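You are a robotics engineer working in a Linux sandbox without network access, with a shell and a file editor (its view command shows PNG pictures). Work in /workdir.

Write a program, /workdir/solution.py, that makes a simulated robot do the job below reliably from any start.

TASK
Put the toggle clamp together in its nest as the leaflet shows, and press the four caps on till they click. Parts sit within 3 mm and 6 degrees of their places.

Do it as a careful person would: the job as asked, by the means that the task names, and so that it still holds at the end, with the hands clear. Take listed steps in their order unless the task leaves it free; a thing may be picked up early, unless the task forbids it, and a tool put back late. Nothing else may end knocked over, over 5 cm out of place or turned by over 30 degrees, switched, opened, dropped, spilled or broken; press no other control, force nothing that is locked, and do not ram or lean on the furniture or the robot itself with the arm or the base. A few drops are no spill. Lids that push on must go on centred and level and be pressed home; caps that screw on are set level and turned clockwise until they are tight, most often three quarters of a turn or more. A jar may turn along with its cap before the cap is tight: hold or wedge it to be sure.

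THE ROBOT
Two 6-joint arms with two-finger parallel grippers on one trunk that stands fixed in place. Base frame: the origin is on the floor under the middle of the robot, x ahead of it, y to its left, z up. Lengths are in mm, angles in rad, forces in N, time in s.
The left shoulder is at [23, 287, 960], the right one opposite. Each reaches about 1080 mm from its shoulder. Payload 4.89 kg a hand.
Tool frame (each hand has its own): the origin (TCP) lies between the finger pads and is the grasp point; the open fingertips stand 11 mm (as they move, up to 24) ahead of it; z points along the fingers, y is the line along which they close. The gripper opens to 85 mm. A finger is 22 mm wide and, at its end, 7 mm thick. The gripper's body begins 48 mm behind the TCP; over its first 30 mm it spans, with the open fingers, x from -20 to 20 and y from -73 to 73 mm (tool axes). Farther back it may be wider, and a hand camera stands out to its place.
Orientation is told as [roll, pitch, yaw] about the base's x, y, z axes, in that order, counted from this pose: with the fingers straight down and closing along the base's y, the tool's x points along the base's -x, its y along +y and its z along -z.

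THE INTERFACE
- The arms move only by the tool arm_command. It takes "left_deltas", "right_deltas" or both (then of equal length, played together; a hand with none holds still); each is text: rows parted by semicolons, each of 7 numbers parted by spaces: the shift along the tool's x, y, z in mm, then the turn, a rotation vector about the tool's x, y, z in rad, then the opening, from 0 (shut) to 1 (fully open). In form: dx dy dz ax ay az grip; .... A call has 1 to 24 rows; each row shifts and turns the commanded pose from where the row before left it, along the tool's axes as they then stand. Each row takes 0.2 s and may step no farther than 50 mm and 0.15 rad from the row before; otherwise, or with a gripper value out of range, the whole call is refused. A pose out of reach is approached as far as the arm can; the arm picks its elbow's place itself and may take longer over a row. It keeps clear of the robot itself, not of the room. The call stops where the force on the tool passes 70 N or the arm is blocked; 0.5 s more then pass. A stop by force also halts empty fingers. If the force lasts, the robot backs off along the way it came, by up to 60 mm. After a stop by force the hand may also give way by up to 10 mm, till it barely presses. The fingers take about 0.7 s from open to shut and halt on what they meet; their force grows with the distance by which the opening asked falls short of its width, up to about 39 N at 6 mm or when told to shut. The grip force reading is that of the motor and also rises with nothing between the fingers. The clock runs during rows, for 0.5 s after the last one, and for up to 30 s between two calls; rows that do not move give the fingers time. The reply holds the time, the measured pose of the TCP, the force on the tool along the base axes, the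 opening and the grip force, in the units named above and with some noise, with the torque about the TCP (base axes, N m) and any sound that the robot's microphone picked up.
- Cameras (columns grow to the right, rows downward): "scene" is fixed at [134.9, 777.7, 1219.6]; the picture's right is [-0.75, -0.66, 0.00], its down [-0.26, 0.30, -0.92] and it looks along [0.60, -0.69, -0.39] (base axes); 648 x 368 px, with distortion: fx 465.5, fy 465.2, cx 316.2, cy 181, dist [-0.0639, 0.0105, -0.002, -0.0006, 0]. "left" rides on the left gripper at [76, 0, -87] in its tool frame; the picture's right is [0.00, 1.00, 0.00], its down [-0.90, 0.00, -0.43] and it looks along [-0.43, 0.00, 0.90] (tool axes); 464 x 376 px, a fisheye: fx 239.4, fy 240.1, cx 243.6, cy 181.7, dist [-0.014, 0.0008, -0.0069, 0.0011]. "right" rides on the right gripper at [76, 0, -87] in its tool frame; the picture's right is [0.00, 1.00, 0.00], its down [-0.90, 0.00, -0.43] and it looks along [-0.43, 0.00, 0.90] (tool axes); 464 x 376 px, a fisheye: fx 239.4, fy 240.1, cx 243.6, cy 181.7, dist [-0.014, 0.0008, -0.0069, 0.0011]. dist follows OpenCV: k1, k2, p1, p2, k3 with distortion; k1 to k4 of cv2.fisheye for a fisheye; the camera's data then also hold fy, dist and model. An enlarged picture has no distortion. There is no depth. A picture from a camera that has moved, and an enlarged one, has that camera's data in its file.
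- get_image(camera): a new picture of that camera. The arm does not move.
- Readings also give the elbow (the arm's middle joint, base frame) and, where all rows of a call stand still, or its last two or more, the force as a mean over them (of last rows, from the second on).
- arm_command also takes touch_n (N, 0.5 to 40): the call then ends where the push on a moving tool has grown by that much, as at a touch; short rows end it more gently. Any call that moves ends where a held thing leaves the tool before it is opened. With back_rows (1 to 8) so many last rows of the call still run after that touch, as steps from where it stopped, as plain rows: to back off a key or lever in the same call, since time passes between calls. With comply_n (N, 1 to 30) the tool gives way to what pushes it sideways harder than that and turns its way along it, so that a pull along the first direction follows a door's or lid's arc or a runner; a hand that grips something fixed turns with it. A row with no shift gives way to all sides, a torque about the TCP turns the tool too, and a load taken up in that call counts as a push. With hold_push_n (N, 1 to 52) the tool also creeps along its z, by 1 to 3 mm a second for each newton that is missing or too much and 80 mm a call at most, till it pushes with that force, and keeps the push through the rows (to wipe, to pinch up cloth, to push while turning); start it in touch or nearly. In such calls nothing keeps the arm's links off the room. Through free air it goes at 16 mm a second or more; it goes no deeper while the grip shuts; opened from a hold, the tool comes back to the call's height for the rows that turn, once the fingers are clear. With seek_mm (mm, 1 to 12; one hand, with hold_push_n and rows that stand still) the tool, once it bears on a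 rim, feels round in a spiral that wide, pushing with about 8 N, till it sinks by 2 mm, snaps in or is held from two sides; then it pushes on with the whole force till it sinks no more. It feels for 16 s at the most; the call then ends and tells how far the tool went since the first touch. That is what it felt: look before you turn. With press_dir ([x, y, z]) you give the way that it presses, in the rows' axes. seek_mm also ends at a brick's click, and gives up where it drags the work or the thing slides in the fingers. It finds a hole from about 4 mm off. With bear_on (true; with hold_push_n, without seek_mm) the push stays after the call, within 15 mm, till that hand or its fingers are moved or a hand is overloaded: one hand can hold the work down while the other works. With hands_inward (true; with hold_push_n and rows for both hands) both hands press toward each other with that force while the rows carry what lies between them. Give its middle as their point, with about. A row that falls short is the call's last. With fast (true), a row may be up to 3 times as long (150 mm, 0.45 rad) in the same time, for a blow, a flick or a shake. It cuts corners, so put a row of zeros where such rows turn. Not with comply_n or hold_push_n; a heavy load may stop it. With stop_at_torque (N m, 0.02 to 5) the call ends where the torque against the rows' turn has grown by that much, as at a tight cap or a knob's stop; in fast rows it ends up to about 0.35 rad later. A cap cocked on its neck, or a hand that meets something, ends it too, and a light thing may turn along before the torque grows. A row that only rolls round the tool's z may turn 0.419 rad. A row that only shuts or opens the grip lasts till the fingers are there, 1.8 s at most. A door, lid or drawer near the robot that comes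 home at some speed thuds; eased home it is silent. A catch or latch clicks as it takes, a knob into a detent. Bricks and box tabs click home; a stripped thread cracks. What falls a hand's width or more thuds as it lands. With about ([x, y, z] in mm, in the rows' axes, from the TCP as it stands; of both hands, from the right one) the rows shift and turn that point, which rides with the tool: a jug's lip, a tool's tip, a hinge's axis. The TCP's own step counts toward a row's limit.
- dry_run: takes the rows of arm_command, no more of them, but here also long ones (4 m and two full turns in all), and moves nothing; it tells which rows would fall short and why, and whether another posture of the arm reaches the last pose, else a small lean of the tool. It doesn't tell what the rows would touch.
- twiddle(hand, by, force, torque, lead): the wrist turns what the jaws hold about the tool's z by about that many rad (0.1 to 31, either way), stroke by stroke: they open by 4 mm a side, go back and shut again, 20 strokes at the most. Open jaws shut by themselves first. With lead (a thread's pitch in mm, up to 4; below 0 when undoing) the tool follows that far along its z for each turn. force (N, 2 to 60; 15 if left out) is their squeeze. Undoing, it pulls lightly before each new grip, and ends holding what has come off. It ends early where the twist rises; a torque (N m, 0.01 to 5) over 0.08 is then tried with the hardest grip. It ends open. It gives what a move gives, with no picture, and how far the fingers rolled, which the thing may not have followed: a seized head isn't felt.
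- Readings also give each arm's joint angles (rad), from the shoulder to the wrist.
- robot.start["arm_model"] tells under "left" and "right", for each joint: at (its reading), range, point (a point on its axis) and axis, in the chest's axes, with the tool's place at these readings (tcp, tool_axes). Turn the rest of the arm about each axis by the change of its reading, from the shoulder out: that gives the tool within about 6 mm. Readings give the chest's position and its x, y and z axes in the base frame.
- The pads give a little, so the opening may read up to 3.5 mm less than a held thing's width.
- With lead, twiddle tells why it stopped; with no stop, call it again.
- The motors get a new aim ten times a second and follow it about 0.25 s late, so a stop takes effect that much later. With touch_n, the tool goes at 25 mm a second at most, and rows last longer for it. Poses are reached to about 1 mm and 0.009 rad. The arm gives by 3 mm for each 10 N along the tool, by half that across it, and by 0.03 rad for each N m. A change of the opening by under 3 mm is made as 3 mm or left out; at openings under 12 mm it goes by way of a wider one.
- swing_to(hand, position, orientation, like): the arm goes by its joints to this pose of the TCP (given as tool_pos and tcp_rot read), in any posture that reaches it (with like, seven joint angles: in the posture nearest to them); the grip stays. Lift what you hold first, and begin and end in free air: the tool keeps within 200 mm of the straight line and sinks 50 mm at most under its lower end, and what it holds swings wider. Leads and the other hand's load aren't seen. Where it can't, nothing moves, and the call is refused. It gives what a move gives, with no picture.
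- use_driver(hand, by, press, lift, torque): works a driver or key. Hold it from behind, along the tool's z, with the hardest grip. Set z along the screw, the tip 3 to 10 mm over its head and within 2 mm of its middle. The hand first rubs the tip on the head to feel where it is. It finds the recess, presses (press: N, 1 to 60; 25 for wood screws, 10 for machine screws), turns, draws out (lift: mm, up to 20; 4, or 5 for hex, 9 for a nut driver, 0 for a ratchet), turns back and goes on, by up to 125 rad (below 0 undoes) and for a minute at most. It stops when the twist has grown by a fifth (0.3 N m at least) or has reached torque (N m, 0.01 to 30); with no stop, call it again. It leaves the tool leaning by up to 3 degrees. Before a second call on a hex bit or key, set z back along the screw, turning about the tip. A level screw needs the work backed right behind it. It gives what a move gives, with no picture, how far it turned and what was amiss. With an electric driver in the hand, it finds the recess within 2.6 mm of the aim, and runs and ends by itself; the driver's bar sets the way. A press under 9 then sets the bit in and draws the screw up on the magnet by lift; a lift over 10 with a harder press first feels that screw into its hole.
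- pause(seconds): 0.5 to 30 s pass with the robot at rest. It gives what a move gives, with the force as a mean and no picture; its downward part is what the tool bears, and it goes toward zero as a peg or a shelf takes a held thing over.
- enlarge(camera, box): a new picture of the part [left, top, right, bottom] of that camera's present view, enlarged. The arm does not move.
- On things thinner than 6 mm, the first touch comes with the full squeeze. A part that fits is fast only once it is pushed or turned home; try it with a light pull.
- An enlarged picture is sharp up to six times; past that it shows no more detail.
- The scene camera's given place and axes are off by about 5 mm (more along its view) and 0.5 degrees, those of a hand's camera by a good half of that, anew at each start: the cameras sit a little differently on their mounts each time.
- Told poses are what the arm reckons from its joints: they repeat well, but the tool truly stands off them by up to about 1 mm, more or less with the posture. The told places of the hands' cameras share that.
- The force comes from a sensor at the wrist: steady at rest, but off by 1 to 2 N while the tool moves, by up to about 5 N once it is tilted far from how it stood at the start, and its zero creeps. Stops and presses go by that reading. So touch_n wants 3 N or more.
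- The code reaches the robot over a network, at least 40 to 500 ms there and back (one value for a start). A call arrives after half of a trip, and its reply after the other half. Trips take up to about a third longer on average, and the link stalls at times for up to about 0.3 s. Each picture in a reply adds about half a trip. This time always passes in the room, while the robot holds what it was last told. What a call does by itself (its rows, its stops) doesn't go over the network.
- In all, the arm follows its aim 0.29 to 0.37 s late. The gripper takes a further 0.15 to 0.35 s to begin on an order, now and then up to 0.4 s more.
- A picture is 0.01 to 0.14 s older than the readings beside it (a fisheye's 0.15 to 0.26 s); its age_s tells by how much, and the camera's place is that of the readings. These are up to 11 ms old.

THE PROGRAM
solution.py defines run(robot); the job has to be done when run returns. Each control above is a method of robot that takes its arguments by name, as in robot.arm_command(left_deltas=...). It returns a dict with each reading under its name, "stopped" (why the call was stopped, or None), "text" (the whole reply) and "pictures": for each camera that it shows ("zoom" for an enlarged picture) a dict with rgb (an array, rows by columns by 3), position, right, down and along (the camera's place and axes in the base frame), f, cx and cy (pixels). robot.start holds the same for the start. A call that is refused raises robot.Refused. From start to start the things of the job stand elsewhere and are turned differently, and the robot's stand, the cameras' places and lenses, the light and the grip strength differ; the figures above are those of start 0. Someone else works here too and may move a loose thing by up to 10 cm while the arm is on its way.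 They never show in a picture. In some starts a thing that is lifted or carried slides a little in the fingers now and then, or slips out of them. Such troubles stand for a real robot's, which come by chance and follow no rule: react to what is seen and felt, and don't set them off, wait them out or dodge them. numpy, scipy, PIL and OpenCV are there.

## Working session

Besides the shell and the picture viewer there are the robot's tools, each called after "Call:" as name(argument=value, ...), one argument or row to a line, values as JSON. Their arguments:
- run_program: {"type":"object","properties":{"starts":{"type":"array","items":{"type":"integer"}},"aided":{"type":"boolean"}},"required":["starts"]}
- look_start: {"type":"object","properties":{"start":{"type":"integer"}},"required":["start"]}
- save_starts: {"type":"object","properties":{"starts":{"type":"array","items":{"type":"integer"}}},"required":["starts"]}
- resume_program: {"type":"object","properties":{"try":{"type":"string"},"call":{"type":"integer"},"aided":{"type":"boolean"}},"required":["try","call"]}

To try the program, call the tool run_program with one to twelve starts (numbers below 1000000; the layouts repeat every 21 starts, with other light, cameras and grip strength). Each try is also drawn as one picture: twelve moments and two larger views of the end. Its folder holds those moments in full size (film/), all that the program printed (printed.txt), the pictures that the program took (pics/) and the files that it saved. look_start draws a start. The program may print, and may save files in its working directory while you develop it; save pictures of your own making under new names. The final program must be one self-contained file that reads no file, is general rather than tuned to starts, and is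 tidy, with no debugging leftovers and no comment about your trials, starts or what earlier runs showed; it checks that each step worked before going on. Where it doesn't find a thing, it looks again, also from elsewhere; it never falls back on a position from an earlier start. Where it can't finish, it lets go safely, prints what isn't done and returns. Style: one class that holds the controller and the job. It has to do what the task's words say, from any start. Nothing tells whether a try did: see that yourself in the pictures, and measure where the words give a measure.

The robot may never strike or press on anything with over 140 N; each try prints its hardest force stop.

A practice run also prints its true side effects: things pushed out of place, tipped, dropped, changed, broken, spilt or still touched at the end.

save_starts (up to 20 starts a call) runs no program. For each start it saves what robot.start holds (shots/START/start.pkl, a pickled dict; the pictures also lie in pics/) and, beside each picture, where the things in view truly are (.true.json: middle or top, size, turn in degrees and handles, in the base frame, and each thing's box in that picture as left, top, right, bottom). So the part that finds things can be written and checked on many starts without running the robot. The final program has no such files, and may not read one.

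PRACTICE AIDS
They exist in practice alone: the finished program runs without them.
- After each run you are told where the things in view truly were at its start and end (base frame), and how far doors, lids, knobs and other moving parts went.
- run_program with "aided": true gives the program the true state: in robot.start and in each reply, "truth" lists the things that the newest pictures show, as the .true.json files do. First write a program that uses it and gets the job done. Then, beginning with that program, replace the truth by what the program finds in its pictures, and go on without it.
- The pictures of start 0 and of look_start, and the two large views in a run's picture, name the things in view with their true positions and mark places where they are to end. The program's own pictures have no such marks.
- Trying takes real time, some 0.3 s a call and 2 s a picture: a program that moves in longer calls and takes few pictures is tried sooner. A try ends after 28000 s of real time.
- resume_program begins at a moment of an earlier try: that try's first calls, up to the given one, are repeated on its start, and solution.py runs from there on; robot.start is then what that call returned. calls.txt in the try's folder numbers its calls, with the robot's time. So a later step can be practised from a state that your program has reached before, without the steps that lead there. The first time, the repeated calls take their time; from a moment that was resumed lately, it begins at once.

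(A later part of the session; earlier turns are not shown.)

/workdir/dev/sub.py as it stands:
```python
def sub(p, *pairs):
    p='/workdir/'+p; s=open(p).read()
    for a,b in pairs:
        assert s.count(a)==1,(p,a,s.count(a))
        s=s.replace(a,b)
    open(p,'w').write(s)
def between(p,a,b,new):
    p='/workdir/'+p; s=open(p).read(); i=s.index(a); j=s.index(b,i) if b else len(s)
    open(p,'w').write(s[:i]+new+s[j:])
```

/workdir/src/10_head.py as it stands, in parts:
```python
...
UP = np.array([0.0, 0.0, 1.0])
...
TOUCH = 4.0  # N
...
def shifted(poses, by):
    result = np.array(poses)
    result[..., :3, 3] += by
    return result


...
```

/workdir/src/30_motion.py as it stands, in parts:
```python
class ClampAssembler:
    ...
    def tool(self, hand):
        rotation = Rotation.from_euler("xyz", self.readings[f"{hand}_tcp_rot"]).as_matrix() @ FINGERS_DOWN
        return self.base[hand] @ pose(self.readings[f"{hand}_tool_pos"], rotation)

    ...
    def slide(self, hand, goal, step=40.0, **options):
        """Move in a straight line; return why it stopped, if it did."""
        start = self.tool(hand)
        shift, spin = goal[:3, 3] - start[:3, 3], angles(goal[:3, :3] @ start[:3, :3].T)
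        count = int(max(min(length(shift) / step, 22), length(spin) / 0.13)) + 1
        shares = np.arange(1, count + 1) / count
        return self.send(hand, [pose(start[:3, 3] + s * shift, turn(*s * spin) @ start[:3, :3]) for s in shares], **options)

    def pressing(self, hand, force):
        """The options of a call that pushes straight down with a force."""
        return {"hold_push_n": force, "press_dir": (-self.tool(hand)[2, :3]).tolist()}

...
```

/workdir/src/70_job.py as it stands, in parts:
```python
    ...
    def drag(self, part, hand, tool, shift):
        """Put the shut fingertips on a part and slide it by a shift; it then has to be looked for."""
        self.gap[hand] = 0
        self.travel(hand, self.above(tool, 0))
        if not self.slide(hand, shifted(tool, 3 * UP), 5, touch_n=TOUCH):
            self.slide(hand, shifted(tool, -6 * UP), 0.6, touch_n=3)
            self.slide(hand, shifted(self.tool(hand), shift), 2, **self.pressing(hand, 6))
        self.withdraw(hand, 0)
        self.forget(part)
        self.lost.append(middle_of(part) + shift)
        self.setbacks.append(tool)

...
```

```bash
cd /workdir; python - <<'EOF'
exec(open('/workdir/dev/sub.py').read())
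sub('src/70_job.py',
 ('''        if not self.slide(hand, shifted(tool, 3 * UP), 5, touch_n=TOUCH):
            self.slide(hand, shifted(tool, -6 * UP), 0.6, touch_n=3)
            self.slide(hand, shifted(self.tool(hand), shift), 2, **self.pressing(hand, 6))
''','''        blocked = self.slide(hand, shifted(tool, 3 * UP), 5, touch_n=TOUCH)
        if not blocked and self.slide(hand, shifted(tool, -6 * UP), 0.6, touch_n=3):
            self.slide(hand, shifted(self.tool(hand), shift), 2, **self.pressing(hand, 6))
'''))
EOF
which black ruff pyflakes flake8 pycodestyle autopep8 2>/dev/null; for f in src/*.py; do awk -v f=$f 'length>120{print f":"NR": "$0}' $f; done
```

```text
src/10_head.py:30: GRIPS = {  # a point between the pads, the turn that lays y along the closing line, the width, the faces' extents in x and z
src/10_head.py:41: CHEEK_FACES = [((x, y, 2), (np.pi / 2, 0, 0), 4, (-10, 10), (-12, 12)) for x, y in ((-4, -2), (54, -2), (50, 30), (50, 64))]
src/10_head.py:45:     "spindle": [((0, 0, z), (0, 0, 0), width, (0, 0), (-half, half)) for z, width, half in ((-73, 20, 8), (0, 8, 11), (15, 13.6, 3))],
src/10_head.py:49:     "handle": [((-66, 33, 6), (0, 0, 0), 22, (-20, 12), (-7, 7)), ((-66, 33, 6), (np.pi / 2, 0, 0), 18, (-20, 12), (-9, 9)),
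src/10_head.py:52:                       for bank, y, width, top in ((-0.3, -1.5, 36, -3), (-0.14, -1.5, 36, 0), (0.14, -2, 37, 0), (0.3, -3, 38, -3))),
src/10_head.py:58: SEAT_SPREADS = ((0.7, 0.7, 1.5, 0.01, 0.01, 0.015), (2, 2, 8, 0.15, 0.15, 0.03))  # of a part that is, and is not, seated
src/10_head.py:188:     edges, all_edges = ([(at_height(p, z), at_height(way, 0)) for p, way in (trace(loop, step) for loop in loops) for z in heights]
src/10_head.py:194:                            holds=lambda p: within(p[..., 0], p[..., 1]) & (p[..., 2] > z0 + 0.2) & (p[..., 2] < z1 - 0.2))
src/10_head.py:207:     return SimpleNamespace(colour=colour, skin=np.vstack(skin), edges=edges, all_edges=edges, flanks=flanks, centre=np.array(centre),
src/10_head.py:243:     cheek = [(-17, -19), (67, -19), (67, 16), (63.2, 72), (56.2, 79.5), (44, 79.5), (37, 72), (25, 16), (-9, 16), (-17, 8)]
src/10_head.py:271:         "spindle": shape(lathe("dark", [(0, -83), (8, -83), (10, -81), (10, -65), (6, -60), (0, -60)], [(8, -83), (6, -60)]),
src/10_head.py:354:     return SimpleNamespace(tools=np.vstack([tools @ flip for flip in flips]), costs=np.tile(costs, len(flips)), width=width)
src/10_head.py:458:             x, y = x * scale + 2 * p1 * x * y + p2 * (r2 + 2 * x * x), y * scale + p1 * (r2 + 2 * y * y) + 2 * p2 * x * y
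src/20_vision.py:69:         odd = length(off[..., :2], axis=2) * (1 + np.abs(off[..., 2])) + 0.25 * np.maximum(off[..., 2] - 0.15, 0) > limit
src/20_vision.py:179:         ratios = [np.median(np.divide(*(sample(view.smooth, project(view, points)[None])[0].mean(1) + 10 for points in (hole, rim))))
src/20_vision.py:215:     dx, dy = (cv2.Sobel(image, cv2.CV_32F, *order) / (4 * (image.mean(2, keepdims=True) + 20)) for order in ((1, 0), (0, 1)))
src/20_vision.py:245:         areas = {m: sum(stamp(cells(carry(frame, skin))) for colour, skin in skins if colour == m) > 0 for m in materials}
src/20_vision.py:247:         halo = cv2.dilate(np.uint8(whole), np.ones((7, 7), np.uint8)) > cv2.dilate(np.uint8(whole), np.ones((3, 3), np.uint8))
src/20_vision.py:260:         nest.frame = search(view, nest.form, [pose(rotation=turn(z=a)) for a in yaws], nest.form.middle * (1, 1, 0), 30, 1)[0][1]
src/20_vision.py:269:         return np.r_[np.ravel([project(view, carry(nest.frame, marks)) for view in views]) - np.ravel(sightings), 0.2 * x[4:]]
src/20_vision.py:310:     return tools, np.stack([knee, (knee + knuckle) / 2, knuckle, knuckle + side, wrist, wrist + 60 * tools[:, :3, 2]], 1)
src/30_motion.py:44:         self.clicks += sum(line.count("snap") for line in self.readings["text"].splitlines() if line.startswith("heard"))
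src/30_motion.py:64:         return self.send(hand, [pose(start[:3, 3] + s * shift, turn(*s * spin) @ start[:3, :3]) for s in shares], **options)
src/30_motion.py:78:         """How far points lie from the walls, which stand behind the bench and to its right, and from the leaflet's stand."""
src/30_motion.py:94:         load = gripper_hull(gap)[:1] if self.held is None else carry(self.held.in_hand, thinned(self.held.form.sparse, 12))
src/30_motion.py:108:                 rows = np.r_[0, np.cumsum(np.maximum(length(np.diff(tools[:, :3, 3], axis=0), axis=1) / 42, turned / 0.13))]
src/30_motion.py:110:                 return list(self.base[hand] @ arm_at(hand, np.array([np.interp(marks, rows, q) for q in joints.T]).T)[0])
src/40_looking.py:6:             name=camera, told=camera_pose(picture), rgb=picture["rgb"], model=picture.get("model"), dist=picture.get("dist"),
src/40_looking.py:53:         leans = [turn(*lean * np.array([np.cos(a), np.sin(a)])) for lean in np.arange(0.15, 1, 0.15) for a in circle(12)]
src/40_looking.py:113:         """Find the leaflet, which leans back on its stand, by its pale rim: within some steps of where it is thought to be."""
src/40_looking.py:123:                 merit += (ramp(np.log(within / without), 0.05, 0.5) * in_picture(view, pixels).all(0)).mean(1) / len(views)
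src/40_looking.py:163:         costs = self.strain(hand, shifted(tools, 3 * UP), gap, self.obstacles(), True) + length(tools[:, :2, 3], axis=1) / 1000
src/40_looking.py:186:         return [np.array([x, y, -PLATE]) for k, x in enumerate(columns) for y in (low[1] + 135, low[1] + 360)[::(-1) ** k]]
src/50_finding.py:78:             rise = max(np.max(ground[self.cells(points)] - points[:, 2]) - 0.5, ground[self.cells(points)].min() - lowest)
src/50_finding.py:82:         """Fit a resting thing to the views that show it (without reaches, thoroughly) and note how well they bear it out."""
src/50_finding.py:112:                 if len(alike) < 3 - (name in SMALL) and all(pose_gap(form, frame, other) > 0.4 * form.radius for other in alike):
src/50_finding.py:129:                              key=lambda frame: sum(woodiness(view, carry(frame, best.form.sparse[::5])) for view in views))
src/50_finding.py:151:                 blob = max((blobs[0] for blobs in pending.values() if blobs), key=lambda blob: blob.area / (1 + 3 * blob.cut))
src/50_finding.py:167:             thing.extra = self.spare(thing.name) >= sum(other.extra for other in self.loose() if other.name == thing.name)
src/50_finding.py:181:                 sure = thing.edges > 0.5 if thing.fallen else thing.edges > 0.8 and thing.colours > 0.3 and "cheek" not in thing.name
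src/50_finding.py:213:         views = [self.go_and_look(hand, middle_of(part), radius + 28, 170 + radius, sight=-unit(UP + side)) for side in sides]
src/50_finding.py:233:             fit(part, views, (4, 4, 5, 0.15, 0.15, 0.1), (3, 2, 1.4, 1, 0.7) if closely else (6, 4, 2.5, 1.5), others * closely)
src/50_finding.py:237:         found = [fitted(shifted(frame, rise * sight / sight[2])) for frame, sight in starts for rise in range(-20, 36, 9)]
src/50_finding.py:242:                     found.append(fitted(part.frame @ pose(form.middle + jolt[:3], turn(*flip + jolt[3:])) @ pose(-form.middle)))
src/50_finding.py:250:         """See how the pins stand while no plate holds them in their sockets: a knock may leave one askew or throw it out."""
src/50_finding.py:258:             if not (part.fitted and match(part, views, *SEAT_SPREADS, self.neighbours(part)) > 0.6 and lies_in(part, seat)):
src/50_finding.py:285:                 self.find_fallen([self.go_and_look(hand, target, 125, 300, sight=unit(np.array(sight))) for sight in (-UP, *SLANTS)], place)
src/50_finding.py:299:         """Look for parts till there are enough: among kinds that seem too many, where one went missing, all over the bench."""
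src/50_finding.py:303:                 self.lost += [blob.centre for blob in riddles if any(self.spare(name) < 0 for name in self.suspects(blob))][:2]
src/60_planning.py:22:             (low, easy), (high, easy_above) = (self.joints(hand, at) for at in (tools[good], self.above(tools[good], width)))
src/60_planning.py:38:         return sum(ramp(length((tools - tool)[:, :3, 3], axis=1), 20, 8) * ramp(length((tools - tool)[:, :3, :3], axis=(1, 2)), 1, 0)
src/60_planning.py:69:         for hand, holds in product(self.hands, all_holds(part.name, False) + ([] if final else all_holds(part.name, True))):
src/60_planning.py:74:                 placing, end = self.least_strain(hand, ends, end_costs, tools, holds.width, maps, least - totals - taking)
src/60_planning.py:129:             stages = [self.thing(part.name, shifted(part.frame, share * shift + UP)) for share in (0.1, 0.25, 0.5, 0.75, 1)]
src/60_planning.py:130:             return 50 * sum(sunk(stage, others) for stage in stages) + ramp(room[self.cells(points + shift)], 30, 0).mean()
src/60_planning.py:134:         holds = np.array([pose(2 * UP, turn(z=yaw) @ turn(y=lean) @ FINGERS_DOWN) @ pose((11 * np.sign(lean), 0, -fingertip(0)))
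src/60_planning.py:138:             costs, rows = self.least_strain(hand, frames, levers, holds, 0, self.obstacles(), np.full(len(holds), least))
src/70_job.py:16:         """Let go and rise. From a part that topples the fingers first back away, opening further so that it cannot jam."""
src/70_job.py:30:         self.send(hand, [*np.linspace(tool, start, 4)[1:], *np.linspace(start, top, int(length(top - start) / 15) + 2)[1:]])
src/70_job.py:34:         return max(self.above(tool, self.held.width), shifted(tool, (CRUISE - lowest) * UP), key=lambda frame: frame[2, 3])
src/70_job.py:106:         """Lower the held part till it rests at a goal, or is a fall above it, and let go; return whether it lies there."""
src/70_job.py:201:             views.append(self.go_and_look(hand, middle_of(part), max(part.form.radius + 15, 50), 200, sight=unit(np.array(sight))))
src/70_job.py:217:             if (stray.name != name or stray.fallen and name not in SMALL) and tries < 6 and (move := self.plan(stray, None)):
src/70_job.py:322:         undone += ["click a cap home" for thing in self.things if thing.name == "cap" and thing.fitted and not thing.clicked]
```

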